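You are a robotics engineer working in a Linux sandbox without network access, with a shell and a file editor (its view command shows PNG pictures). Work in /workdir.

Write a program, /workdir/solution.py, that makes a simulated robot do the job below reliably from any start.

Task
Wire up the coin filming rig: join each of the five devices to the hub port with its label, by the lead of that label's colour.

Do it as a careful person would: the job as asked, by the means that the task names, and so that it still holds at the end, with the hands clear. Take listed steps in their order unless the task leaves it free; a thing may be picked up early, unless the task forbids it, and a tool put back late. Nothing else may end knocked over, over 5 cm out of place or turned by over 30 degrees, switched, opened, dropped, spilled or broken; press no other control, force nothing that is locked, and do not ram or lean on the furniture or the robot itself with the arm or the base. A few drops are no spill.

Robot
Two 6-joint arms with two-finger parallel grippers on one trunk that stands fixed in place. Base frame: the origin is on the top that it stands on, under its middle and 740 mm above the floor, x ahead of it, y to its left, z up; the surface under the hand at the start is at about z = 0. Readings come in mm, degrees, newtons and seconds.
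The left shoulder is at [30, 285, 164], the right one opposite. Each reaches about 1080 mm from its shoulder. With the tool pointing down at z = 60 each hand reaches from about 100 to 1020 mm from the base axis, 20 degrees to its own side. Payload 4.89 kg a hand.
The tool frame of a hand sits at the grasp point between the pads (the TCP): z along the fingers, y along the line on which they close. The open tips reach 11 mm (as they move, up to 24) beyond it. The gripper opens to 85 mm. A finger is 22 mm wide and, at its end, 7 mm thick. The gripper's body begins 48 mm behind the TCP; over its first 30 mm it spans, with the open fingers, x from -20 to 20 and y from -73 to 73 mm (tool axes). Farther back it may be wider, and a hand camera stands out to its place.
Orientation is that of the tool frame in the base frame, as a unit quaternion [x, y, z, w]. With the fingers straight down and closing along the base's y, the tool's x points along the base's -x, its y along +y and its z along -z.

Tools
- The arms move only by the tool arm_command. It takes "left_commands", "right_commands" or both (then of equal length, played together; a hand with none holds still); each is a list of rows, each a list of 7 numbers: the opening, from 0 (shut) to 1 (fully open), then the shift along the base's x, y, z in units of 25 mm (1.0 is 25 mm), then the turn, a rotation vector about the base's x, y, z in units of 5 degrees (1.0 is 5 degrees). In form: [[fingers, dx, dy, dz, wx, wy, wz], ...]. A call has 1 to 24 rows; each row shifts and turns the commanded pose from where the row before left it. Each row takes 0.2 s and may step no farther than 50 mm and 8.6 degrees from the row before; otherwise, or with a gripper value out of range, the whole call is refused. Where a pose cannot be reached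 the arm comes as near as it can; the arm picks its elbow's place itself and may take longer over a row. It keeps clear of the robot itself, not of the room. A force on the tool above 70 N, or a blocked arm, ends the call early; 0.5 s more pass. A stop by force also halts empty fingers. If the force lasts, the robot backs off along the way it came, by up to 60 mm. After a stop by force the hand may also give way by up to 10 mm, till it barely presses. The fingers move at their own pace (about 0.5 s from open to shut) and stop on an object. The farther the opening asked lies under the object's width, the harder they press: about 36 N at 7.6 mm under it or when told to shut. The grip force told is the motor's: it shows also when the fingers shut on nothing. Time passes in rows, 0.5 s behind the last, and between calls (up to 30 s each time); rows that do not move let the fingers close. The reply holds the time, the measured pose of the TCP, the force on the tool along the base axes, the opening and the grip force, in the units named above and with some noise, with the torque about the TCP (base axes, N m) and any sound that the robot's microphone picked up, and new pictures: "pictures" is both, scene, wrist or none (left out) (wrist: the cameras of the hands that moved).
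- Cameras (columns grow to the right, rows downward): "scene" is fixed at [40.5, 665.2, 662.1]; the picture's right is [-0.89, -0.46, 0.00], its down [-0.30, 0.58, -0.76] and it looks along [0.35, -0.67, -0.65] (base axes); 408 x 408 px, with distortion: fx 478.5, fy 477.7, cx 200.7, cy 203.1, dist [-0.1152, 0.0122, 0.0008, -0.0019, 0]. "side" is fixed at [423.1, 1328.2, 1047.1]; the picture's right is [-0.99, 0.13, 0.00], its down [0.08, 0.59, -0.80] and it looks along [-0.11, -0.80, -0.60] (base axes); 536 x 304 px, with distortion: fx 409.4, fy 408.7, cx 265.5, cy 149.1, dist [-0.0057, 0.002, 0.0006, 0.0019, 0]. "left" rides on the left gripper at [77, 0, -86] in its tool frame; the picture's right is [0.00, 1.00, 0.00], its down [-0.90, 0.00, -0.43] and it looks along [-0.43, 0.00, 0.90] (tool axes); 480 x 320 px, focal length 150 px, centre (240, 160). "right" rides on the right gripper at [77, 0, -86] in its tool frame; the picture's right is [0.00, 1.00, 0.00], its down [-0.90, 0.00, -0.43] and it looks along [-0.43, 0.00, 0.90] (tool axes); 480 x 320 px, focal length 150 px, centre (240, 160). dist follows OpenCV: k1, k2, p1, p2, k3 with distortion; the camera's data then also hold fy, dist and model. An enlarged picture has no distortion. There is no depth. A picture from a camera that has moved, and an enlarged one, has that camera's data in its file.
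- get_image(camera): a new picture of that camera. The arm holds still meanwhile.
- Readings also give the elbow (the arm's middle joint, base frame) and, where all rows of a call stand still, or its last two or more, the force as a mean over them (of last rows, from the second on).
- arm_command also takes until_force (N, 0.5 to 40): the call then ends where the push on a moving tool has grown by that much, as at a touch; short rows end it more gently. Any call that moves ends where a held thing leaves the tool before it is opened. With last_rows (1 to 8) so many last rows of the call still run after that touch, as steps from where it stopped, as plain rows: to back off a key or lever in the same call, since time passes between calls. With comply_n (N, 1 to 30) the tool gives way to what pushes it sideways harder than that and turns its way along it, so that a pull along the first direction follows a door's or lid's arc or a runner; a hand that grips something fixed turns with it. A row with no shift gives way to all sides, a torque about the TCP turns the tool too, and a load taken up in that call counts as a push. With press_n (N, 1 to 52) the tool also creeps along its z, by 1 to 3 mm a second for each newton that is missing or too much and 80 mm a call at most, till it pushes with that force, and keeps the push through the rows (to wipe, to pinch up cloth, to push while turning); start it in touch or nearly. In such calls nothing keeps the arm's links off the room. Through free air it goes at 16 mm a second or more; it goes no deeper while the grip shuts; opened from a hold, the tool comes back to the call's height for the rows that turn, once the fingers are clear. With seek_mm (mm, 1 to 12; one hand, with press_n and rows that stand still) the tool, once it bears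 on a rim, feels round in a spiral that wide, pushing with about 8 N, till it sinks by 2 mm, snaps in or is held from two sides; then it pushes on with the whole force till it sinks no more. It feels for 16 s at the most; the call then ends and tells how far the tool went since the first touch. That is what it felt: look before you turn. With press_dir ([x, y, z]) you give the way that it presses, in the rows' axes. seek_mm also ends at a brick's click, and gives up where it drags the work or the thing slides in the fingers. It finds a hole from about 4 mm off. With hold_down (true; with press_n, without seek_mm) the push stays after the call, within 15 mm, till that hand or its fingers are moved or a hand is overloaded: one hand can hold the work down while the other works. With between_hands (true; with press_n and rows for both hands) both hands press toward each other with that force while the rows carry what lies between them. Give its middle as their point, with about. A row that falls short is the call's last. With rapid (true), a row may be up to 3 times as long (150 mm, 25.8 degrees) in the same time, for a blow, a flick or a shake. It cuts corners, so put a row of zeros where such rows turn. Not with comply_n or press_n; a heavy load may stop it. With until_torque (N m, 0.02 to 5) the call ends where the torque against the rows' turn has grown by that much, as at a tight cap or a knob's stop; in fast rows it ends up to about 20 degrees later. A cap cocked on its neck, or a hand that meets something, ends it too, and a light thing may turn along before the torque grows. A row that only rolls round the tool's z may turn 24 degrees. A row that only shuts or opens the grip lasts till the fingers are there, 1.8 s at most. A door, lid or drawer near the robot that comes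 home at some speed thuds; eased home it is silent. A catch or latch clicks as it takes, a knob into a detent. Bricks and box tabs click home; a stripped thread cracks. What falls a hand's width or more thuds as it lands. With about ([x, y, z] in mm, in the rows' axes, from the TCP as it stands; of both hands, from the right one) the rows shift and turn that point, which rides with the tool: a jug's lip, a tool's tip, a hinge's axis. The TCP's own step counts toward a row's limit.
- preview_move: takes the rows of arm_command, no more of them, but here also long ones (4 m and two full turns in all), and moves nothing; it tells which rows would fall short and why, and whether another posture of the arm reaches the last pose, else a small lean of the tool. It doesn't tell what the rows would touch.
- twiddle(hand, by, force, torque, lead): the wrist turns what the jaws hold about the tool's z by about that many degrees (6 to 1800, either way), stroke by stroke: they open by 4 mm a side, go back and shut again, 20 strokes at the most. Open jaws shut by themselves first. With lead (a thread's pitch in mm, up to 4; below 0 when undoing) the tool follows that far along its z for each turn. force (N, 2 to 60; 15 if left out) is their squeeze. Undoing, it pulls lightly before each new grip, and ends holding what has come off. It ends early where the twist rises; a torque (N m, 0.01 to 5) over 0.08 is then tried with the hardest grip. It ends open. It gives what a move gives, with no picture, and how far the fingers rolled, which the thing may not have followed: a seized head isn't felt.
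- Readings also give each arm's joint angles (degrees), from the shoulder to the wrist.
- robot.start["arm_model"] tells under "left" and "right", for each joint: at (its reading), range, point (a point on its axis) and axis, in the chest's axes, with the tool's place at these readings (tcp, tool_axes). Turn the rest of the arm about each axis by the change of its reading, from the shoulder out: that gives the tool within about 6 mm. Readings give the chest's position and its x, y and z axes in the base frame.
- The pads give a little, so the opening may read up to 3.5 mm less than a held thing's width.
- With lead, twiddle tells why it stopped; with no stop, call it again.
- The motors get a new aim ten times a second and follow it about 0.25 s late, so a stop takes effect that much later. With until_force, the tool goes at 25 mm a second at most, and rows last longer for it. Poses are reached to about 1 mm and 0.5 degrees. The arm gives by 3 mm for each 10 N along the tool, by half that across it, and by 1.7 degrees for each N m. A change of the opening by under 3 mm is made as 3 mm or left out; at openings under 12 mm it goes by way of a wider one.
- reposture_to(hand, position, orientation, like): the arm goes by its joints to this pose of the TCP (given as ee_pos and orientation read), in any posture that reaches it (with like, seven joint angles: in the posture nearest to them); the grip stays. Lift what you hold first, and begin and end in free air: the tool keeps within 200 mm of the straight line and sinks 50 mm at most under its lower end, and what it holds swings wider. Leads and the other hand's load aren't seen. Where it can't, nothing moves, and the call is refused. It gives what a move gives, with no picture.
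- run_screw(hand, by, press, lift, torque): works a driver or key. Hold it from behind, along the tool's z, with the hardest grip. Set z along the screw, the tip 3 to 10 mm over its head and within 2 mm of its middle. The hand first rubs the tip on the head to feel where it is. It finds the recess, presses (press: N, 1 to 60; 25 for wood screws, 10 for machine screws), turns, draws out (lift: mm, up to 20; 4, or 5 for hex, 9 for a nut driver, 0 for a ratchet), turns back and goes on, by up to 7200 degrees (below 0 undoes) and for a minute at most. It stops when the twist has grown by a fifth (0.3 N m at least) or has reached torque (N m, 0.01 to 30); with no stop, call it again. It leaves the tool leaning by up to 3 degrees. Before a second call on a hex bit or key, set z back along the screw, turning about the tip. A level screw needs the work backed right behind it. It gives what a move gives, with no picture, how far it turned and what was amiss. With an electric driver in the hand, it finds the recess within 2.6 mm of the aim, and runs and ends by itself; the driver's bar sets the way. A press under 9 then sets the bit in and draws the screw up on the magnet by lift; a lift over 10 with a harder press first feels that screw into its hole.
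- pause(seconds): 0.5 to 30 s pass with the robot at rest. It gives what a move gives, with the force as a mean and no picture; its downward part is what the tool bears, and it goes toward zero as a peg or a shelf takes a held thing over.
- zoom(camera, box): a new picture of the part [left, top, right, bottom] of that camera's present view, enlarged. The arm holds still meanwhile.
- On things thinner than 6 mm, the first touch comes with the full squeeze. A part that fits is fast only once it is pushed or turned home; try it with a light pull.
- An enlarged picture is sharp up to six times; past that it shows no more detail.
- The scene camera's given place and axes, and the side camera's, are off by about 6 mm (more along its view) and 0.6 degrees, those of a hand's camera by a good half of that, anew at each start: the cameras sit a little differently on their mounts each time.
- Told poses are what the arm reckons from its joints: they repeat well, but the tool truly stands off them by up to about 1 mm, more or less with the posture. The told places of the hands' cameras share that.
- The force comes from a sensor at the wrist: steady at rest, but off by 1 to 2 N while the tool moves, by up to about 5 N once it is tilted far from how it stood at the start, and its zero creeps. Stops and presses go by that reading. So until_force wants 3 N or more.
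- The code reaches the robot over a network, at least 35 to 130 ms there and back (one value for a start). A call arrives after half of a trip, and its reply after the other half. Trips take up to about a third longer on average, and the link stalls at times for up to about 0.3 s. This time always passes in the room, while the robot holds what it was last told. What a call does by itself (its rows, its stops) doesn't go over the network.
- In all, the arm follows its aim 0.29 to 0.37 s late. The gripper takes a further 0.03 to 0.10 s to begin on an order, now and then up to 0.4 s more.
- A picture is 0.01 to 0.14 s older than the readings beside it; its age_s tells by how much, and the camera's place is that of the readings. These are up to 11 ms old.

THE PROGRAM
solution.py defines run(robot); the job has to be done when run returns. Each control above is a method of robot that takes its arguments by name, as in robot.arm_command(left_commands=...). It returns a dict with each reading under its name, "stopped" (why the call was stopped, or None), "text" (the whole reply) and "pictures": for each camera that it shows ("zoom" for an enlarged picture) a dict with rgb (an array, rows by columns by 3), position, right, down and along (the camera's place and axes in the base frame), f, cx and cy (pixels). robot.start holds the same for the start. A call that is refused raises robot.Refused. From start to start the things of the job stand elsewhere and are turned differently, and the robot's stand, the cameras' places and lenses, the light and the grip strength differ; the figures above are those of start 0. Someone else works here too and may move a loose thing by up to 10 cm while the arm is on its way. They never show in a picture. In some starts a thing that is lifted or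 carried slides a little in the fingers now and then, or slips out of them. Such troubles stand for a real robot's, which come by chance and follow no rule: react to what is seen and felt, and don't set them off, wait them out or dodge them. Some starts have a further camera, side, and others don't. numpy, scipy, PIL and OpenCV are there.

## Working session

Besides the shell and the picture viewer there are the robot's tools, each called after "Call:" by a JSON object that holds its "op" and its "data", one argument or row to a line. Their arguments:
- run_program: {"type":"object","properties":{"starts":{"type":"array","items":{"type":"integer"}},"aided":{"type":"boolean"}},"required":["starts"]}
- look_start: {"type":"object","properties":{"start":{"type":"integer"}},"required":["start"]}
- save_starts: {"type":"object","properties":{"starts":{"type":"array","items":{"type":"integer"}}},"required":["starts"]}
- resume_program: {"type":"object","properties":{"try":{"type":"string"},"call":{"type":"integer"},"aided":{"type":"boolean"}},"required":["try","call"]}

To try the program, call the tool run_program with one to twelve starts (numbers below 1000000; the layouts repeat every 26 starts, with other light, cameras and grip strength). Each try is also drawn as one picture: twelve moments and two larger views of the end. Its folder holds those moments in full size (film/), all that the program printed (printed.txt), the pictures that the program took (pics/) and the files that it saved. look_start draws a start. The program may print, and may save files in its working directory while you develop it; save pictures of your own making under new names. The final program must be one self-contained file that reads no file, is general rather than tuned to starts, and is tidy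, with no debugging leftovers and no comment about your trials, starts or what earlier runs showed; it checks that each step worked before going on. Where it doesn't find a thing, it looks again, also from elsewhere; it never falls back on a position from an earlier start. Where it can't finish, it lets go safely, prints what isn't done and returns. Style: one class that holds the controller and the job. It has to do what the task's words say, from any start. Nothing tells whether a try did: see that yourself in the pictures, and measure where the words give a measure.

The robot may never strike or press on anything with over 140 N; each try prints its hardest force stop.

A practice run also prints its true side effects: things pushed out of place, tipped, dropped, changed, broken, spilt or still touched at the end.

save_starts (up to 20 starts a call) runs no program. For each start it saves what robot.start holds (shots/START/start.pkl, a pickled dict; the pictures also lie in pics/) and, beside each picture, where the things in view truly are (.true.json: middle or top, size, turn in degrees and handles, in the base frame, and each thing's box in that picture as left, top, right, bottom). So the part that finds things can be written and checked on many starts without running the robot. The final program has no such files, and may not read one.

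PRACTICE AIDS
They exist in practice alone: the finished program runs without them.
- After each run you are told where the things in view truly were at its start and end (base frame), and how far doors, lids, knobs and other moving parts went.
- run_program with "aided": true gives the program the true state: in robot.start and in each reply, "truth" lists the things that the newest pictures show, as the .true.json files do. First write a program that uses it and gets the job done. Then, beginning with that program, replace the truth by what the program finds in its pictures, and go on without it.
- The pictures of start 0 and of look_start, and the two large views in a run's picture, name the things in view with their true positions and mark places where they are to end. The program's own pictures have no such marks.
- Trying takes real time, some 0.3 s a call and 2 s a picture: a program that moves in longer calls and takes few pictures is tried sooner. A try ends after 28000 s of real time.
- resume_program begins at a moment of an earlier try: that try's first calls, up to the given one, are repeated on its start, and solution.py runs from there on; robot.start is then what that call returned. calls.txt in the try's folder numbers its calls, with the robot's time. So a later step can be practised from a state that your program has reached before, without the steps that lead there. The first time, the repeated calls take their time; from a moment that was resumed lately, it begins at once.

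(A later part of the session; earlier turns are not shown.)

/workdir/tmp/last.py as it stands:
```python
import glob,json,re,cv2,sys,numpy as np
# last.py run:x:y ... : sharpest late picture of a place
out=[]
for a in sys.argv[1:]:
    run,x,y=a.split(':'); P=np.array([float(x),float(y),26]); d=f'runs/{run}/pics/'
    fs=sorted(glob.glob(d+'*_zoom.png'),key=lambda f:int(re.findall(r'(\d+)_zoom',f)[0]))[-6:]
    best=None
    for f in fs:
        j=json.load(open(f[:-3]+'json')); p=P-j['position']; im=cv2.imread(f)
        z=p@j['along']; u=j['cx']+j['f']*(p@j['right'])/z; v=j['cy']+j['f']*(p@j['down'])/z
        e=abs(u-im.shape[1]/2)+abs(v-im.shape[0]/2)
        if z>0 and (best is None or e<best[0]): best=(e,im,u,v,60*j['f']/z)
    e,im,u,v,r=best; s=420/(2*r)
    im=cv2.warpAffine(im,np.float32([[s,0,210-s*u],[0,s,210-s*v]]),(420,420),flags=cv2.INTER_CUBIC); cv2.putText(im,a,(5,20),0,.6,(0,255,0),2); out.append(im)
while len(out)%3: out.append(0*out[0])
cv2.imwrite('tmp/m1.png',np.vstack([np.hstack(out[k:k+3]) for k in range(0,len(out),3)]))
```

View /workdir/tmp/m1.png

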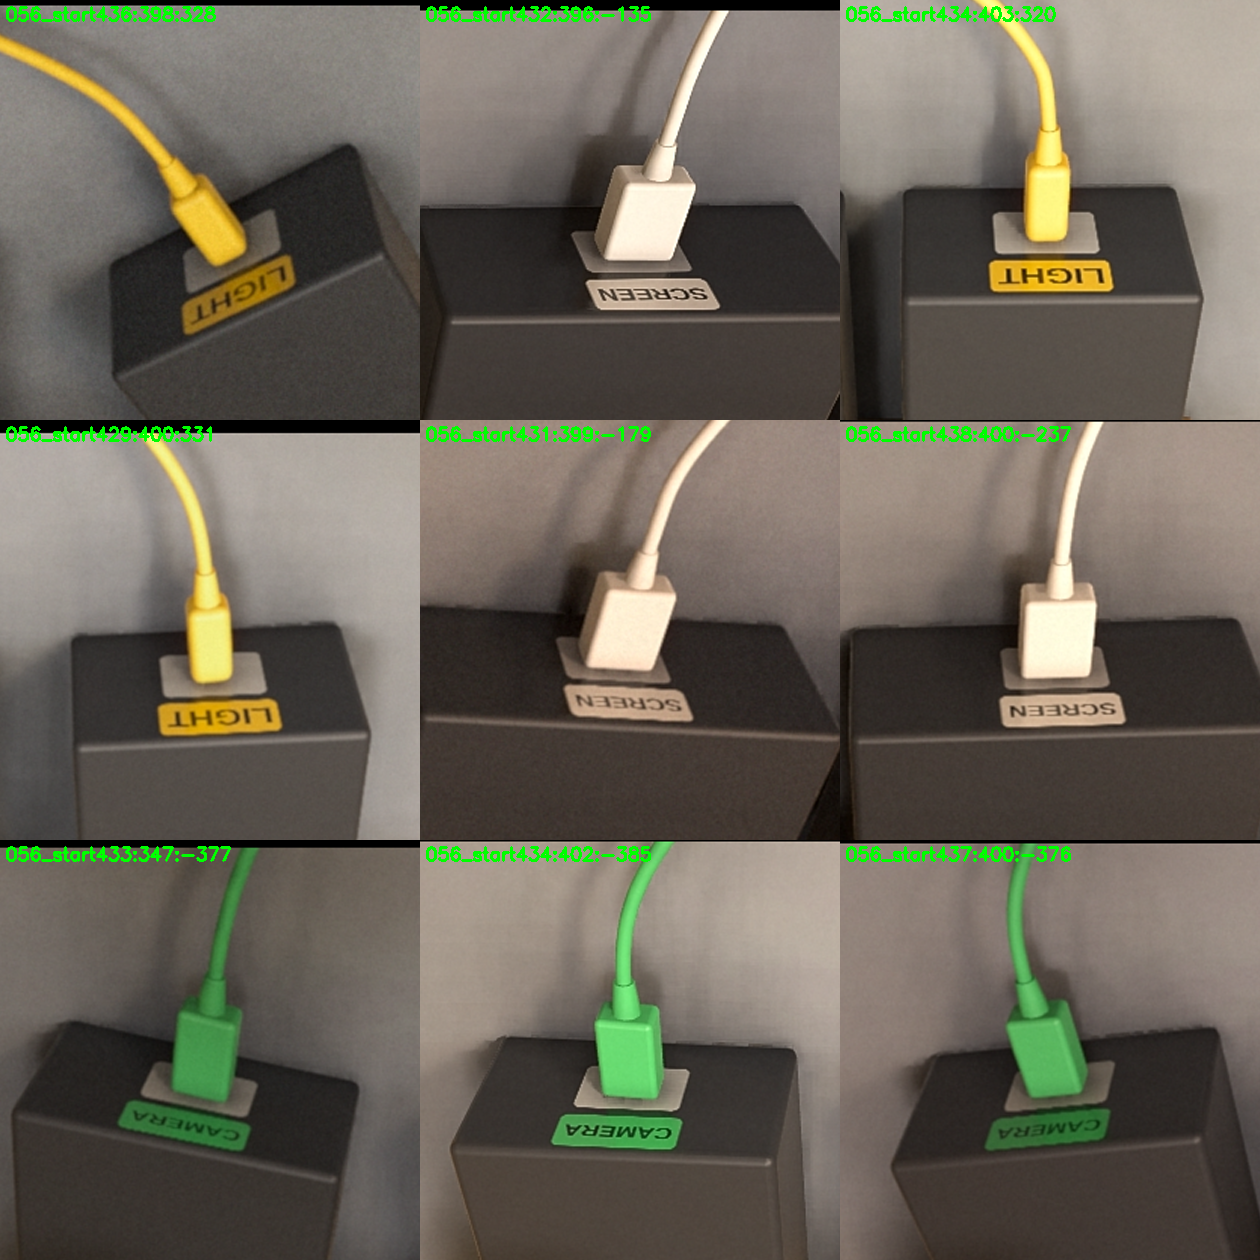

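Call:
{"op": "run_program", "data": {
  "starts": [440,441,442,443,444,445,446,447,448,449,450,451]
}}

```text
start 440: the program ran to its end; ended at 567 s after 380 calls; force stops 0; side effects: none; picture: runs/057_start440/film.png
truly, at the start (base frame, mm): yellow lead middle [199.0, 203.0, 3.0]; yellow plug middle [138.0, 315.0, 6.0], turned 18.0 degrees; yellow plug middle [181.0, 330.0, 6.0], turned 18.0 degrees; red lead middle [267.0, 62.0, 3.0]; red plug middle [293.0, 189.0, 6.0], turned -22.0 degrees; red plug middle [336.0, 172.0, 6.0], turned -22.0 degrees; blue lead middle [99.0, 92.0, 3.0]; blue plug middle [139.0, -30.0, 6.0], turned -151.0 degrees; blue plug middle [180.0, -8.0, 6.0], turned -151.0 degrees; white lead middle [320.0, -146.0, 3.0]; white plug middle [331.0, -273.0, 6.0], turned -164.0 degrees; white plug middle [376.0, -261.0, 6.0], turned -164.0 degrees; green lead middle [321.0, -358.0, 3.0]; green plug middle [305.0, -466.0, 6.0], turned 153.0 degrees; green plug middle [346.0, -487.0, 6.0], turned 153.0 degrees; preview monitor middle [465.0, -230.0, 91.0], turned -90.0 degrees
truly, at the end (base frame, mm): yellow lead middle [303.0, 177.0, 14.0]; yellow plug middle [403.0, 320.0, 26.0], turned -89.0 degrees; yellow plug middle [403.0, 36.0, 26.0], turned -91.0 degrees; red lead middle [291.0, 108.0, 11.0]; red plug middle [405.0, 220.0, 26.0], turned -90.0 degrees; red plug middle [405.0, -2.0, 26.0], turned -90.0 degrees; blue lead middle [282.0, 43.0, 12.0]; blue plug middle [403.0, -40.0, 26.0], turned -90.0 degrees; blue plug middle [402.0, 121.0, 26.0], turned -91.0 degrees; white lead middle [282.0, -155.0, 11.0]; white plug middle [402.0, -230.0, 26.0], turned -90.0 degrees; white plug middle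 [402.0, -78.0, 26.0], turned -90.0 degrees; green lead middle [334.0, -249.0, 16.0]; green plug middle [401.0, -370.0, 26.0], turned -85.0 degrees; green plug middle [405.0, -116.0, 26.0], turned -90.0 degrees; video camera middle [462.0, -364.0, 110.0], turned -84.0 degrees

start 441: the program ran to its end; ended at 585 s after 414 calls; force stops 0; side effects: none; picture: runs/057_start441/film.png
truly, at the start (base frame, mm): yellow lead middle [236.0, 186.0, 4.0]; yellow plug middle [203.0, 310.0, 6.0], turned 4.0 degrees; yellow plug middle [249.0, 313.0, 6.0], turned 5.0 degrees; red lead middle [349.0, 52.0, 3.0]; red plug middle [316.0, 177.0, 6.0], turned 5.0 degrees; red plug middle [361.0, 181.0, 6.0], turned 5.0 degrees; blue lead middle [199.0, 78.0, 3.0]; blue plug middle [148.0, -39.0, 6.0], turned 167.0 degrees; blue plug middle [193.0, -50.0, 6.0], turned 167.0 degrees; white lead middle [351.0, -138.0, 3.0]; white plug middle [323.0, -254.0, 6.0], turned 163.0 degrees; white plug middle [367.0, -268.0, 6.0], turned 163.0 degrees; green lead middle [253.0, -334.0, 3.0]; green plug middle [221.0, -460.0, 6.0], turned 176.0 degrees; green plug middle [267.0, -463.0, 6.0], turned 176.0 degrees; video microscope middle [465.0, 120.0, 105.0], turned -90.0 degrees
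truly, at the end (base frame, mm): yellow lead middle [306.0, 183.0, 12.0]; yellow plug middle [402.0, 329.0, 26.0], turned -86.0 degrees; yellow plug middle [403.0, 36.0, 26.0], turned -91.0 degrees; red lead middle [293.0, 113.0, 12.0]; red plug middle [405.0, 220.0, 26.0], turned -90.0 degrees; red plug middle [405.0, -2.0, 26.0], turned -90.0 degrees; blue lead middle [282.0, 41.0, 12.0]; blue plug middle [402.0, -40.0, 26.0], turned -90.0 degrees; blue plug middle [402.0, 120.0, 26.0], turned -90.0 degrees; white lead middle [282.0, -160.0, 11.0]; white plug middle [402.0, -230.0, 26.0], turned -90.0 degrees; white plug middle [402.0, -78.0, 26.0], turned -90.0 degrees; green lead middle [291.0, -236.0, 13.0]; green plug middle [399.0, -371.0, 26.0], turned -102.0 degrees; green plug middle [404.0, -116.0, 26.0], turned -90.0 degrees; video camera middle [460.0, -382.0, 110.0], turned -99.0 degrees

start 442: the program ran to its end; ended at 584 s after 417 calls; force stops 0; side effects: none; picture: runs/057_start442/film.png
truly, at the start (base frame, mm): yellow lead middle [211.0, 103.0, 3.0]; yellow plug middle [140.0, 200.0, 6.0], turned 26.0 degrees; yellow plug middle [167.0, 228.0, 6.0], turned 22.0 degrees; red lead middle [286.0, 107.0, 4.0]; red plug middle [311.0, 240.0, 6.0], turned -19.0 degrees; red plug middle [350.0, 214.0, 6.0], turned -16.0 degrees; blue lead middle [169.0, 52.0, 3.0]; blue plug middle [244.0, -59.0, 6.0], turned -145.0 degrees; blue plug middle [258.0, -26.0, 6.0], turned -140.0 degrees; white lead middle [281.0, -117.0, 3.0]; white plug middle [336.0, -233.0, 6.0], turned -144.0 degrees; white plug middle [373.0, -206.0, 6.0], turned -144.0 degrees; green lead middle [272.0, -370.0, 3.0]; green plug middle [222.0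, -489.0, 6.0], turned 168.0 degrees; green plug middle [267.0, -499.0, 6.0], turned 168.0 degrees; video microscope middle [465.0, 120.0, 105.0], turned -90.0 degrees
truly, at the end (base frame, mm): yellow lead middle [305.0, 170.0, 16.0]; yellow plug middle [395.0, 326.0, 26.0], turned -70.0 degrees; yellow plug middle [403.0, 35.0, 26.0], turned -91.0 degrees; red lead middle [311.0, 103.0, 15.0]; red plug middle [405.0, 220.0, 26.0], turned -89.0 degrees; red plug middle [405.0, -3.0, 26.0], turned -90.0 degrees; blue lead middle [282.0, 41.0, 13.0]; blue plug middle [402.0, -41.0, 26.0], turned -90.0 degrees; blue plug middle [402.0, 120.0, 26.0], turned -90.0 degrees; white lead middle [282.0, -151.0, 10.0]; white plug middle [402.0, -230.0, 26.0], turned -90.0 degrees; white plug middle [402.0, -79.0, 26.0], turned -90.0 degrees; green lead middle [294.0, -247.0, 13.0]; green plug middle [403.0, -373.0, 26.0], turned -93.0 degrees; green plug middle [404.0, -117.0, 26.0], turned -90.0 degrees; ring light middle [456.0, 346.0, 126.0], turned -73.0 degrees
Setback: the fingers have not closed on the blue lead as they should.

start 443: the program ran to its end; ended at 694 s after 466 calls; force stops 0; side effects: none; picture: runs/057_start443/film.png
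truly, at the start (base frame, mm): yellow lead middle [313.0, 328.0, 10.0]; yellow plug middle [246.0, 415.0, 6.0], turned 28.0 degrees; yellow plug middle [287.0, 437.0, 6.0], turned 28.0 degrees; red lead middle [213.0, 174.0, 6.0]; red plug middle [175.0, 297.0, 6.0], turned 2.0 degrees; red plug middle [223.0, 305.0, 6.0], turned 7.0 degrees; blue lead middle [200.0, 174.0, 3.0]; blue plug middle [115.0, 79.0, 6.0], turned 150.0 degrees; blue plug middle [154.0, 55.0, 6.0], turned 151.0 degrees; white lead middle [266.0, 51.0, 4.0]; white plug middle [242.0, -71.0, 7.0], turned 177.0 degrees; white plug middle [282.0, -77.0, 6.0], turned 176.0 degrees; green lead middle [222.0, -89.0, 3.0]; green plug middle [138.0, -188.0, 6.0], turned 151.0 degrees; green plug middle [178.0, -212.0, 6.0], turned 150.0 degrees; brown tray middle [410.0, 670.0, 15.0], turned -90.0 degrees
truly, at the end (base frame, mm): yellow lead middle [310.0, 266.0, 15.0]; yellow plug middle [352.0, 136.0, 26.0], turned -91.0 degrees; yellow plug middle [349.0, 435.0, 26.0], turned -81.0 degrees; red lead middle [280.0, 175.0, 18.0]; red plug middle [355.0, 320.0, 26.0], turned 91.0 degrees; red plug middle [354.0, 98.0, 26.0], turned 90.0 degrees; blue lead middle [252.0, 127.0, 17.0]; blue plug middle [352.0, 60.0, 26.0], turned -90.0 degrees; blue plug middle [352.0, 220.0, 26.0], turned -89.0 degrees; white lead middle [266.0, 2.0, 11.0]; white plug middle [352.0, -136.0, 26.0], turned -92.0 degrees; white plug middle [352.0, 22.0, 26.0], turned -91.0 degrees; green lead middle [249.0, -149.0, 11.0]; green plug middle [353.0, -277.0, 26.0], turned -89.0 degrees; green plug middle [354.0, -16.0, 26.0], turned -89.0 degrees; video camera middle [415.0, -275.0, 110.0], turned -89.0 degrees

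start 444: the program ran to its end; ended at 750 s after 548 calls; force stops 0; side effects: none; picture: runs/057_start444/film.png
truly, at the start (base frame, mm): yellow lead middle [163.0, 199.0, 3.0]; yellow plug middle [105.0, 312.0, 6.0], turned 17.0 degrees; yellow plug middle [149.0, 326.0, 6.0], turned 17.0 degrees; red lead middle [370.0, 79.0, 3.0]; red plug middle [317.0, 211.0, 6.0], turned 10.0 degrees; red plug middle [370.0, 195.0, 6.0], turned 24.0 degrees; blue lead middle [106.0, 107.0, 3.0]; blue plug middle [140.0, -16.0, 6.0], turned -154.0 degrees; blue plug middle [181.0, 4.0, 6.0], turned -154.0 degrees; white lead middle [361.0, -43.0, 4.0]; white plug middle [305.0, -163.0, 6.0], turned 168.0 degrees; white plug middle [359.0, -168.0, 6.0], turned 161.0 degrees; green lead middle [230.0, -275.0, 3.0]; green plug middle [176.0, -393.0, 6.0], turned 166.0 degrees; green plug middle [221.0, -405.0, 6.0], turned 166.0 degrees; preview monitor middle [458.0, -180.0, 91.0], turned -91.0 degrees
truly, at the end (base frame, mm): yellow lead middle [303.0, 229.0, 12.0]; yellow plug middle [403.0, 370.0, 26.0], turned -90.0 degrees; yellow plug middle [402.0, 86.0, 26.0], turned -90.0 degrees; red lead middle [341.0, 114.0, 13.0]; red plug middle [405.0, 270.0, 26.0], turned 90.0 degrees; red plug middle [405.0, 48.0, 26.0], turned -90.0 degrees; blue lead middle [282.0, 86.0, 18.0]; blue plug middle [402.0, 10.0, 26.0], turned -90.0 degrees; blue plug middle [402.0, 170.0, 26.0], turned -90.0 degrees; white lead middle [322.0, -57.0, 12.0]; white plug middle [402.0, -28.0, 26.0], turned -90.0 degrees; white plug middle [400.0, -179.0, 26.0], turned -92.0 degrees; green lead middle [295.0, -193.0, 12.0]; green plug middle [405.0, -320.0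, 26.0], turned -90.0 degrees; green plug middle [404.0, -66.0, 26.0], turned -90.0 degrees; video camera middle [466.0, -320.0, 110.0], turned -90.0 degrees
Setback: the right arm was stopped on its way (stopped in row 3 (right hand): the force on the tool changed by as much as was asked; the commanded pose now lies on the row's line, as far along as the tool got).

start 445: the program ran to its end; ended at 655 s after 454 calls; force stops 0; side effects: none; picture: runs/057_start445/film.png
truly, at the start (base frame, mm): yellow lead middle [244.0, 229.0, 3.0]; yellow plug middle [220.0, 354.0, 6.0], turned 0.0 degrees; yellow plug middle [266.0, 355.0, 6.0], turned 0.0 degrees; red lead middle [304.0, 3.0, 3.0]; red plug middle [314.0, 137.0, 6.0], turned -15.0 degrees; red plug middle [355.0, 117.0, 6.0], turned -12.0 degrees; blue lead middle [144.0, -7.0, 3.0]; blue plug middle [176.0, -131.0, 6.0], turned -155.0 degrees; blue plug middle [217.0, -111.0, 6.0], turned -155.0 degrees; white lead middle [331.0, -62.0, 5.0]; white plug middle [308.0, -185.0, 6.0], turned -175.0 degrees; white plug middle [356.0, -190.0, 6.0], turned -179.0 degrees; green lead middle [214.0, -317.0, 3.0]; green plug middle [174.0, -441.0, 6.0], turned 172.0 degrees; green plug middle [219.0, -447.0, 6.0], turned 172.0 degrees; video microscope middle [465.0, 120.0, 105.0], turned -90.0 degrees
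truly, at the end (base frame, mm): yellow lead middle [304.0, 183.0, 12.0]; yellow plug middle [402.0, 329.0, 26.0], turned -89.0 degrees; yellow plug middle [403.0, 36.0, 26.0], turned -91.0 degrees; red lead middle [289.0, 108.0, 10.0]; red plug middle [405.0, 218.0, 26.0], turned -90.0 degrees; red plug middle [405.0, -2.0, 26.0], turned -90.0 degrees; blue lead middle [298.0, 3.0, 20.0]; blue plug middle [402.0, -40.0, 26.0], turned -89.0 degrees; blue plug middle [402.0, 120.0, 26.0], turned -90.0 degrees; white lead middle [325.0, -86.0, 17.0]; white plug middle [402.0, -229.0, 26.0], turned -91.0 degrees; white plug middle [402.0, -77.0, 26.0], turned -92.0 degrees; green lead middle [297.0, -245.0, 15.0]; green plug middle [403.0, -381.0, 26.0], turned -95.0 degrees; green plug middle [404.0, -116.0, 26.0], turned -90.0 degrees; ring light middle [465.0, 330.0, 126.0], turned -89.0 degrees
Setback: the left arm was stopped on its way (stopped in row 9 (left hand): the force on the tool changed by as much as was asked; the commanded pose now lies on the row's line, as far along as the tool got).

start 446: the program ran to its end; ended at 576 s after 378 calls; force stops 0; side effects: none; picture: runs/057_start446/film.png
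truly, at the start (base frame, mm): yellow lead middle [303.0, 198.0, 3.0]; yellow plug middle [283.0, 296.0, 6.0], turned 37.0 degrees; yellow plug middle [320.0, 324.0, 6.0], turned 37.0 degrees; red lead middle [281.0, 9.0, 3.0]; red plug middle [315.0, 135.0, 6.0], turned -25.0 degrees; red plug middle [356.0, 116.0, 6.0], turned -25.0 degrees; blue lead middle [179.0, 8.0, 3.0]; blue plug middle [204.0, -117.0, 6.0], turned -158.0 degrees; blue plug middle [246.0, -101.0, 6.0], turned -157.0 degrees; white lead middle [364.0, -114.0, 3.0]; white plug middle [294.0, -218.0, 6.0], turned 151.0 degrees; white plug middle [335.0, -240.0, 6.0], turned 151.0 degrees; green lead middle [248.0, -371.0, 3.0]; green plug middle [231.0, -499.0, 6.0], turned -177.0 degrees; green plug middle [277.0, -497.0, 6.0], turned -177.0 degrees; video microscope middle [465.0, 120.0, 105.0], turned -90.0 degrees
truly, at the end (base frame, mm): yellow lead middle [305.0, 189.0, 12.0]; yellow plug middle [401.0, 330.0, 26.0], turned -86.0 degrees; yellow plug middle [403.0, 36.0, 26.0], turned -90.0 degrees; red lead middle [291.0, 110.0, 10.0]; red plug middle [405.0, 220.0, 26.0], turned -90.0 degrees; red plug middle [405.0, -2.0, 26.0], turned -90.0 degrees; blue lead middle [282.0, 41.0, 13.0]; blue plug middle [402.0, -40.0, 26.0], turned -90.0 degrees; blue plug middle [402.0, 120.0, 26.0], turned -90.0 degrees; white lead middle [286.0, -165.0, 10.0]; white plug middle [402.0, -230.0, 26.0], turned -90.0 degrees; white plug middle [402.0, -78.0, 26.0], turned -90.0 degrees; green lead middle [295.0, -246.0, 13.0]; green plug middle [402.0, -376.0, 26.0], turned -87.0 degrees; green plug middle [404.0, -116.0, 26.0], turned -90.0 degrees; video camera middle [463.0, -372.0, 110.0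], turned -87.0 degrees

start 447: the program ran to its end; ended at 608 s after 419 calls; force stops 0; side effects: none; picture: runs/057_start447/film.png
truly, at the start (base frame, mm): yellow lead middle [230.0, 288.0, 3.0]; yellow plug middle [172.0, 396.0, 6.0], turned 28.0 degrees; yellow plug middle [213.0, 417.0, 6.0], turned 28.0 degrees; red lead middle [338.0, 112.0, 4.0]; red plug middle [279.0, 223.0, 6.0], turned 11.0 degrees; red plug middle [317.0, 243.0, 6.0], turned 21.0 degrees; blue lead middle [293.0, 140.0, 4.0]; blue plug middle [190.0, 55.0, 6.0], turned 141.0 degrees; blue plug middle [234.0, 32.0, 8.0], turned 135.0 degrees; white lead middle [273.0, -27.0, 3.0]; white plug middle [276.0, -158.0, 6.0], turned -150.0 degrees; white plug middle [316.0, -135.0, 6.0], turned -150.0 degrees; green lead middle [224.0, -253.0, 3.0]; green plug middle [191.0, -378.0, 6.0], turned 176.0 degrees; green plug middle [237.0, -382.0, 6.0], turned 176.0 degrees; preview monitor middle [465.0, -180.0, 91.0], turned -90.0 degrees
truly, at the end (base frame, mm): yellow lead middle [304.0, 230.0, 13.0]; yellow plug middle [403.0, 378.0, 26.0], turned -89.0 degrees; yellow plug middle [402.0, 86.0, 26.0], turned -89.0 degrees; red lead middle [344.0, 134.0, 17.0]; red plug middle [405.0, 270.0, 26.0], turned -89.0 degrees; red plug middle [405.0, 48.0, 26.0], turned -91.0 degrees; blue lead middle [331.0, 115.0, 20.0]; blue plug middle [402.0, 10.0, 26.0], turned -91.0 degrees; blue plug middle [402.0, 170.0, 26.0], turned -89.0 degrees; white lead middle [285.0, -86.0, 11.0]; white plug middle [402.0, -180.0, 26.0], turned -90.0 degrees; white plug middle [402.0, -28.0, 26.0], turned -90.0 degrees; green lead middle [290.0, -181.0, 12.0]; green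 plug middle [397.0, -318.0, 26.0], turned -105.0 degrees; green plug middle [404.0, -66.0, 26.0], turned -90.0 degrees; video camera middle [456.0, -334.0, 110.0], turned -105.0 degrees

start 448: the program ran to its end; ended at 1880 s after 1729 calls; force stops 0; side effects: none; picture: runs/057_start448/film.png
truly, at the start (base frame, mm): yellow lead middle [238.0, 199.0, 3.0]; yellow plug middle [144.0, 285.0, 6.0], turned 37.0 degrees; yellow plug middle [181.0, 313.0, 6.0], turned 37.0 degrees; red lead middle [271.0, -19.0, 4.0]; red plug middle [297.0, 109.0, 6.0], turned -25.0 degrees; red plug middle [343.0, 89.0, 6.0], turned -17.0 degrees; blue lead middle [232.0, -2.0, 3.0]; blue plug middle [157.0, -107.0, 6.0], turned 155.0 degrees; blue plug middle [201.0, -124.0, 6.0], turned 153.0 degrees; white lead middle [309.0, -54.0, 3.0]; white plug middle [307.0, -179.0, 6.0], turned -170.0 degrees; white plug middle [353.0, -176.0, 6.0], turned -169.0 degrees; green lead middle [256.0, -202.0, 3.0]; green plug middle [259.0, -332.0, 6.0], turned -169.0 degrees; green plug middle [304.0, -322.0, 6.0], turned -169.0 degrees; video camera middle [428.0, -368.0, 110.0], turned -88.0 degrees
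truly, at the end (base frame, mm): yellow lead middle [317.0, 181.0, 19.0]; yellow plug middle [400.0, 326.0, 26.0], turned -83.0 degrees; yellow plug middle [403.0, 36.0, 26.0], turned -91.0 degrees; red lead middle [290.0, 101.0, 10.0]; red plug middle [404.0, 220.0, 26.0], turned -89.0 degrees; red plug middle [405.0, -2.0, 26.0], turned -90.0 degrees; blue lead middle [329.0, 82.0, 19.0]; blue plug middle [402.0, 120.0, 26.0], turned -90.0 degrees; blue plug middle [402.0, -40.0, 26.0], turned -90.0 degrees; white lead middle [284.0, -143.0, 10.0]; white plug middle [402.0, -230.0, 26.0], turned -90.0 degrees; white plug middle [402.0, -78.0, 26.0], turned -90.0 degrees; green lead middle [295.0, -243.0, 13.0]; green plug middle [404.0, -367.0, 26.0], turned -89.0 degrees; green plug middle [404.0, -116.0, 26.0], turned -89.0 degrees; ring light middle [464.0, 331.0, 126.0], turned -87.0 degrees
Setback: the blue plug has slid in the fingers.
Setback: the blue plug is not as it was seen.
Setback: the fingers have not closed on the blue lead as they should.
Setback: the blue plug is not as it was seen.
Setback: the fingers have not closed on the blue lead as they should.
Setback: the blue plug is not as it was seen.
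Setback: the blue lead lies out of reach.
Setback: the blue plug is not as it was seen.
Setback: the blue plug is not as it was seen.
Setback: the blue plug is not as it was seen.
Setback: something lies beside the blue lead.
Setback: the blue plug is not as it was seen.
Setback: something lies beside the blue lead.
Setback: the blue plug is not as it was seen.
Setback: the blue plug is not as it was seen.
Setback: something lies beside the blue lead.
Setback: the blue plug is not as it was seen.
Setback: the blue plug is not as it was seen.
Setback: the blue plug is not as it was seen.
Setback: the fingers have not closed on the blue lead as they should.
Setback: the fingers have not closed on the blue lead as they should.
Setback: the blue plug is not as it was seen.
Setback: the blue plug is not as it was seen.

start 449: the program ran to its end; ended at 830 s after 552 calls; force stops 0; side effects: none; picture: runs/057_start449/film.png
truly, at the start (base frame, mm): yellow lead middle [232.0, 229.0, 3.0]; yellow plug middle [181.0, 346.0, 6.0], turned 13.0 degrees; yellow plug middle [226.0, 357.0, 6.0], turned 13.0 degrees; red lead middle [365.0, 57.0, 3.0]; red plug middle [322.0, 172.0, 6.0], turned 23.0 degrees; red plug middle [364.0, 190.0, 6.0], turned 23.0 degrees; blue lead middle [251.0, 4.0, 3.0]; blue plug middle [226.0, -121.0, 6.0], turned 179.0 degrees; blue plug middle [272.0, -122.0, 6.0], turned 179.0 degrees; white lead middle [353.0, -242.0, 3.0]; white plug middle [327.0, -367.0, 6.0], turned 179.0 degrees; white plug middle [373.0, -368.0, 6.0], turned 179.0 degrees; green lead middle [255.0, -375.0, 3.0]; video microscope middle [465.0, 120.0, 105.0], turned -90.0 degrees; microphone middle [465.0, 220.0, 96.0], turned -90.0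 degrees; video camera middle [459.0, -373.0, 110.0], turned -91.0 degrees
truly, at the end (base frame, mm): yellow lead middle [301.0, 181.0, 13.0]; yellow plug middle [401.0, 326.0, 26.0], turned -86.0 degrees; yellow plug middle [403.0, 40.0, 26.0], turned -90.0 degrees; red lead middle [331.0, 108.0, 13.0]; red plug middle [405.0, 220.0, 26.0], turned -89.0 degrees; red plug middle [405.0, 2.0, 26.0], turned -90.0 degrees; blue lead middle [283.0, 38.0, 10.0]; blue plug middle [402.0, -36.0, 26.0], turned -91.0 degrees; blue plug middle [402.0, 120.0, 26.0], turned -90.0 degrees; white lead middle [326.0, -129.0, 13.0]; white plug middle [402.0, -230.0, 26.0], turned -90.0 degrees; white plug middle [402.0, -75.0, 26.0], turned -86.0 degrees; green lead middle [296.0, -242.0, 15.0]; green plug middle [404.0, -374.0, 26.0], turned -91.0 degrees; green plug middle [404.0, -112.0, 26.0], turned -90.0 degrees; ring light middle [464.0, 329.0, 126.0], turned -88.0 degrees
Setback: the green plug does not go into the hub.
Setback: something lies beside the red lead.

start 450: the program ran to its end; ended at 740 s after 561 calls; force stops 0; side effects: none; picture: runs/057_start450/film.png
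truly, at the start (base frame, mm): yellow lead middle [320.0, 205.0, 6.0]; yellow plug middle [235.0, 297.0, 6.0], turned 34.0 degrees; yellow plug middle [273.0, 323.0, 6.0], turned 34.0 degrees; red lead middle [252.0, 63.0, 4.0]; red plug middle [286.0, 188.0, 6.0], turned -25.0 degrees; red plug middle [328.0, 169.0, 6.0], turned -25.0 degrees; blue lead middle [221.0, -92.0, 3.0]; blue plug middle [218.0, -220.0, 6.0], turned -171.0 degrees; blue plug middle [263.0, -213.0, 6.0], turned -171.0 degrees; white lead middle [365.0, -197.0, 3.0]; white plug middle [315.0, -313.0, 6.0], turned 163.0 degrees; white plug middle [358.0, -326.0, 6.0], turned 163.0 degrees; green lead middle [175.0, -271.0, 3.0]; green plug middle [224.0, -391.0, 6.0], turned -147.0 degrees; green plug middle [263.0, -366.0, 6.0], turned -147.0 degrees; video microscope middle [465.0, 70.0, 105.0], turned -90.0 degrees
truly, at the end (base frame, mm): yellow lead middle [297.0, 127.0, 14.0]; yellow plug middle [399.0, 271.0, 26.0], turned -85.0 degrees; yellow plug middle [403.0, -14.0, 26.0], turned -91.0 degrees; red lead middle [289.0, 58.0, 10.0]; red plug middle [403.0, 169.0, 26.0], turned -89.0 degrees; red plug middle [405.0, -52.0, 26.0], turned -90.0 degrees; blue lead middle [281.0, -10.0, 12.0]; blue plug middle [402.0, -90.0, 26.0], turned -90.0 degrees; blue plug middle [402.0, 69.0, 26.0], turned -88.0 degrees; white lead middle [310.0, -191.0, 15.0]; white plug middle [401.0, -283.0, 26.0], turned -91.0 degrees; white plug middle [402.0, -128.0, 26.0], turned -89.0 degrees; green lead middle [295.0, -296.0, 13.0]; green plug middle [402.0, -426.0, 26.0], turned -87.0 degrees; green plug middle [404.0, -166.0, 26.0], turned -90.0 degrees; ring light middle [463.0, 276.0, 126.0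], turned -85.0 degrees
Setback: the left arm was stopped on its way (stopped in row 5 (left hand): the force on the tool changed by as much as was asked; the commanded pose now lies on the row's line, as far along as the tool got).
Setback: the left arm was stopped on its way (stopped in row 3 (left hand): the force on the tool changed by as much as was asked; the commanded pose now lies on the row's line, as far along as the tool got).

start 451: the program ran to its end; ended at 3824 s after 3022 calls; force stops 0; side effects: none; picture: runs/057_start451/film.png
truly, at the start (base frame, mm): yellow lead middle [314.0, 314.0, 3.0]; yellow plug middle [236.0, 416.0, 6.0], turned 27.0 degrees; yellow plug middle [277.0, 437.0, 6.0], turned 27.0 degrees; red lead middle [355.0, 228.0, 4.0]; red plug middle [337.0, 357.0, 6.0], turned -2.0 degrees; red plug middle [383.0, 355.0, 6.0], turned -2.0 degrees; blue lead middle [269.0, 68.0, 3.0]; blue plug middle [218.0, -49.0, 6.0], turned 167.0 degrees; blue plug middle [263.0, -60.0, 6.0], turned 167.0 degrees; white lead middle [303.0, -79.0, 3.0]; white plug middle [276.0, -206.0, 6.0], turned -176.0 degrees; white plug middle [322.0, -203.0, 6.0], turned -176.0 degrees; green lead middle [173.0, -157.0, 3.0]; green plug middle [93.0, -260.0, 6.0], turned 152.0 degrees; green plug middle [134.0, -281.0, 6.0], turned 152.0 degrees; preview monitor middle [465.0, -130.0, 91.0], turned -90.0 degrees
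truly, at the end (base frame, mm): yellow lead middle [232.0, 150.0, 15.0]; yellow plug middle [141.0, 109.0, 8.0], turned -81.0 degrees; yellow plug middle [402.0, 119.0, 26.0], turned 65.0 degrees; red lead middle [263.0, 269.0, 13.0]; red plug middle [390.0, 292.0, 26.0], turned -82.0 degrees; red plug middle [377.0, 297.0, 6.0], turned -111.0 degrees; blue lead middle [303.0, 95.0, 13.0]; blue plug middle [402.0, 42.0, 26.0], turned -89.0 degrees; blue plug middle [400.0, 211.0, 26.0], turned -85.0 degrees; white lead middle [324.0, 1.0, 15.0]; white plug middle [402.0, -131.0, 26.0], turned -91.0 degrees; white plug middle [401.0, 5.0, 26.0], turned -89.0 degrees; green lead middle [293.0, -121.0, 15.0]; green plug middle [400.0, -266.0, 26.0], turned -97.0 degrees; green plug middle [403.0, -33.0, 26.0], turned -90.0 degrees; ring light middle [366.0, 388.0, 126.0], turned 2.0 degrees
w plug is not as it was seen.
Setback: the yellow plug is not as it was seen.
Setback: the yellow plug is not as it was seen.
Setback: the fingers have not closed on the yellow lead as they should.
Setback: something lies beside the yellow lead.
Setback: the right arm was stopped on its way (stopped in row 3 (right hand): the force on the tool changed by as much as was asked; the commanded pose now lies on the row's line, as far along as the tool got).
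Setback: the right arm was stopped on its way (stopped in row 2 (right hand): the force on the tool changed by as much as was asked; the commanded pose now lies on the row's line, as far along as the tool got).
Setback: the yellow plug is not as it was seen.
Setback: the yellow lead is not as it was seen.
Setback: the fingers have not closed on the yellow lead as they should.
Setback: the yellow plug is not as it was seen.
Setback: the fingers have not closed on the yellow lead as they should.
Setback: the right arm was stopped on its way (stopped in row 4 (right hand): the force on the tool changed by as much as was asked; the commanded pose now lies on the row's line, as far along as the tool got).
Setback: the right arm was stopped on its way (stopped in row 3 (right hand): the force on the tool changed by as much as was asked; the commanded pose now lies on the row's line, as far along as the tool got).
Setback: the left arm was stopped on its way (stopped in row 2 (left hand): the force on the tool changed by as much as was asked; the commanded pose now lies on the row's line, as far along as the tool got).
Setback: the left arm was stopped on its way (stopped in row 2 (left hand): the force on the tool changed by as much as was asked; the commanded pose now lies on the row's line, as far along as the tool got).
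Setback: the left arm was stopped on its way (stopped in row 3 (left hand): the force on the tool changed by as much as was asked; the commanded pose now lies on the row's line, as far along as the tool got).
Setback: the red plug is not as it was seen.
Setback: the red plug is not as it was seen.
Setback: the left arm was stopped on its way (stopped in row 3 (left hand): the arm was blocked (forearm on something outside); the commanded pose is now the measured one).
Setback: the yellow port of the ring light is not where it was.
Setback: the yellow port of the ring light is not where it was.
Not done: the yellow lead is not home in the ring light.
Not done: the red lead is not home in the hub.
```

```bash
cd /workdir && cut -c1-150 runs/057_start451/printed.txt | cat -n | head -90; python3 tmp/last.py 057_start449:402:-75 057_start448:402:120 057_start448:402:-40 057_start442:395:326 057_start443:349:435 057_start444:400:-179 057_start447:397:-318 057_start450:399:271 057_start450:403:169
```

```text
     1	Setback: the white plug does not go into the monitor.
     2	Setback: the white plug has slid in the fingers.
     3	Setback: something lies beside the red lead.
     4	Setback: the fingers have not closed on the red lead as they should.
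     5	Setback: something lies beside the red lead.
     6	Setback: the left arm was stopped on its way (stopped in row 2 (left hand): the force on the tool changed by as much as was asked; the commanded pose 
     7	Setback: the right arm was stopped on its way (stopped in row 1 (right hand): the force on the tool changed by as much as was asked; the commanded pos
     8	Setback: the red plug is not as it was seen.
     9	Setback: the red plug is not as it was seen.
    10	Setback: the red plug is not as it was seen.
    11	Setback: the left arm was stopped on its way (stopped in row 1 (left hand): the force on the tool changed by as much as was asked; the commanded pose 
    12	Setback: the left arm was stopped on its way (stopped in row 1 (left hand): the force on the tool changed by as much as was asked; the commanded pose 
    13	Setback: the red plug is not as it was seen.
    14	Setback: the right arm was stopped on its way (stopped in row 2 (right hand): the force on the tool changed by as much as was asked; the commanded pos
    15	Setback: the red plug is not as it was seen.
    16	Setback: the left arm was stopped on its way (stopped in row 2 (left hand): the force on the tool changed by as much as was asked; the commanded pose 
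    17	Setback: the right arm was stopped on its way (stopped in row 2 (right hand): the force on the tool changed by as much as was asked; the commanded pos
    18	Setback: the right arm was stopped on its way (stopped in row 2 (right hand): the force on the tool changed by as much as was asked; the commanded pos
    19	Setback: the yellow plug does not go into the hub.
    20	Setback: the right arm was stopped on its way (stopped in row 3 (right hand): the force on the tool changed by as much as was asked; the commanded pos
    21	Setback: the right arm was stopped on its way (stopped in row 5 (right hand): the force on the tool changed by as much as was asked; the commanded pos
    22	Setback: the right arm was stopped on its way (stopped in row 1 (right hand): the force on the tool changed by as much as was asked; the commanded pos
    23	Setback: the right arm was stopped on its way (stopped in row 1 (right hand): the force on the tool changed by as much as was asked; the commanded pos
    24	Setback: something lies beside the yellow lead.
    25	Setback: the right arm was stopped on its way (stopped in row 3 (right hand): the force on the tool changed by as much as was asked; the commanded pos
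    26	Setback: the yellow plug is not as it was seen.
    27	Setback: something lies beside the yellow lead.
    28	Setback: the right arm was stopped on its way (stopped in row 2 (right hand): the force on the tool changed by as much as was asked; the commanded pos
    29	Setback: the yellow plug is not as it was seen.
    30	Setback: the yellow plug is not as it was seen.
    31	Setback: the yellow plug is not as it was seen.
    32	Setback: the yellow plug is not as it was seen.
    33	Setback: the fingers have not closed on the yellow lead as they should.
    34	Setback: something lies beside the yellow lead.
    35	Setback: the right arm was stopped on its way (stopped in row 3 (right hand): the force on the tool changed by as much as was asked; the commanded pos
    36	Setback: the right arm was stopped on its way (stopped in row 2 (right hand): the force on the tool changed by as much as was asked; the commanded pos
    37	Setback: the yellow plug is not as it was seen.
    38	Setback: the yellow lead is not as it was seen.
    39	Setback: the fingers have not closed on the yellow lead as they should.
    40	Setback: the yellow plug is not as it was seen.
    41	Setback: the fingers have not closed on the yellow lead as they should.
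    42	Setback: the right arm was stopped on its way (stopped in row 4 (right hand): the force on the tool changed by as much as was asked; the commanded pos
    43	Setback: the right arm was stopped on its way (stopped in row 3 (right hand): the force on the tool changed by as much as was asked; the commanded pos
    44	Setback: the left arm was stopped on its way (stopped in row 2 (left hand): the force on the tool changed by as much as was asked; the commanded pose 
    45	Setback: the left arm was stopped on its way (stopped in row 2 (left hand): the force on the tool changed by as much as was asked; the commanded pose 
    46	Setback: the left arm was stopped on its way (stopped in row 3 (left hand): the force on the tool changed by as much as was asked; the commanded pose 
    47	Setback: the red plug is not as it was seen.
    48	Setback: the red plug is not as it was seen.
    49	Setback: the left arm was stopped on its way (stopped in row 3 (left hand): the arm was blocked (forearm on something outside); the commanded pose is 
    50	Setback: the yellow port of the ring light is not where it was.
    51	Setback: the yellow port of the ring light is not where it was.
    52	Not done: the yellow lead is not home in the ring light.
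    53	Not done: the red lead is not home in the hub.
```

View /workdir/runs/057_start451/film.png

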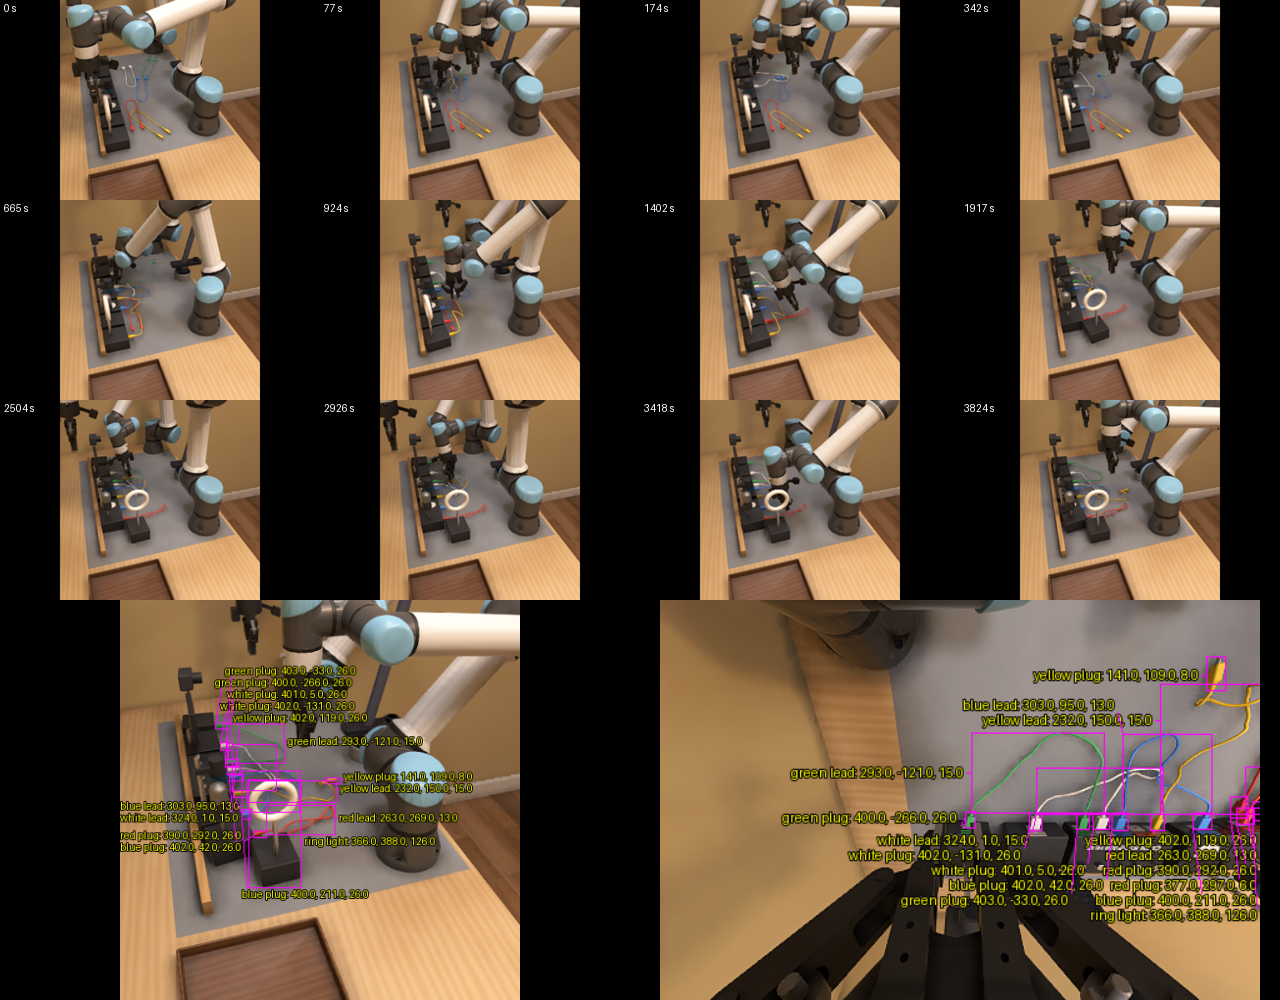

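View /workdir/tmp/m1.png

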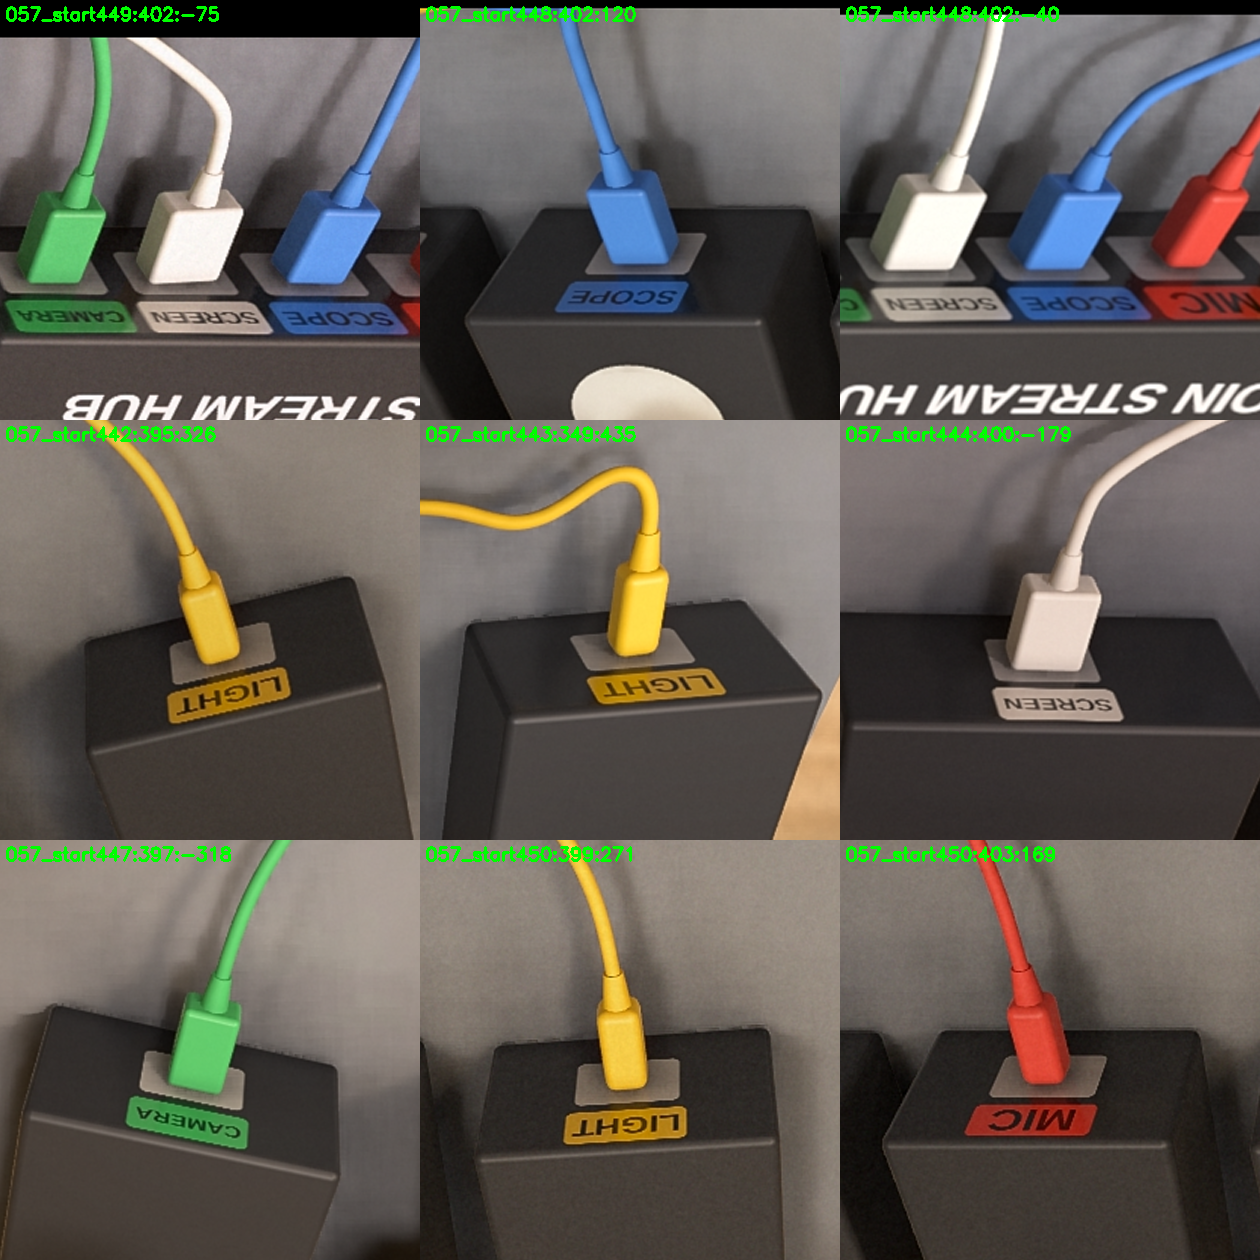

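```bash
cd /workdir && head -c 600 runs/057_start451/calls.txt; echo; grep -c . runs/057_start451/calls.txt; ls runs/057_start451/pics | head -5; ls runs/057_start451/pics | wc -l; ls runs/057_start451/film; grep -n -i "pop\|thud\|blocked\|left the\|crack" runs/057_start451/calls.txt | cut -c1-220 | head -20; for s in 440 441 442 443 444 445 446 447 448 449 450; do grep -c -i "pop\|thud\|blocked" runs/057_start$s/calls.txt; done
```

```text
1 3.7 s arm_command
2 5.5 s arm_command
3 5.5 s zoom
4 5.7 s zoom
5 5.9 s zoom
6 6.0 s zoom
7 6.1 s zoom
8 6.2 s zoom
9 9.5 s arm_command
10 9.5 s zoom
11 12.8 s arm_command
12 12.8 s zoom
13 14.7 s arm_command
14 14.8 s zoom
15 18.1 s arm_command
16 18.1 s zoom
17 21.4 s arm_command
18 27.0 s arm_command
19 27.0 s zoom
20 30.3 s arm_command
21 30.3 s zoom
22 32.3 s arm_command
23 32.3 s zoom
24 37.9 s arm_command
25 39.6 s arm_command
26 39.6 s zoom
27 39.8 s zoom
28 40.0 s zoom
29 40.1 s zoom
30 40.2 s zoom
31 40.3 s zoom
32 42.2 s arm_command
33 43.9 s arm_command
34 44.0 s zoom
35 44.0 s z
3022
000_left.json
000_left.png
000_right.json
000_right.png
000_scene.json
3410
00_0s.png
01_77s.png
02_174s.png
03_342s.png
04_665s.png
05_924s.png
06_1402s.png
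07_1917s.png
08_2504s.png
09_2926s.png
10_3418s.png
11_3824s.png
0
0
0
0
0
0
0
0
0
0
0
```

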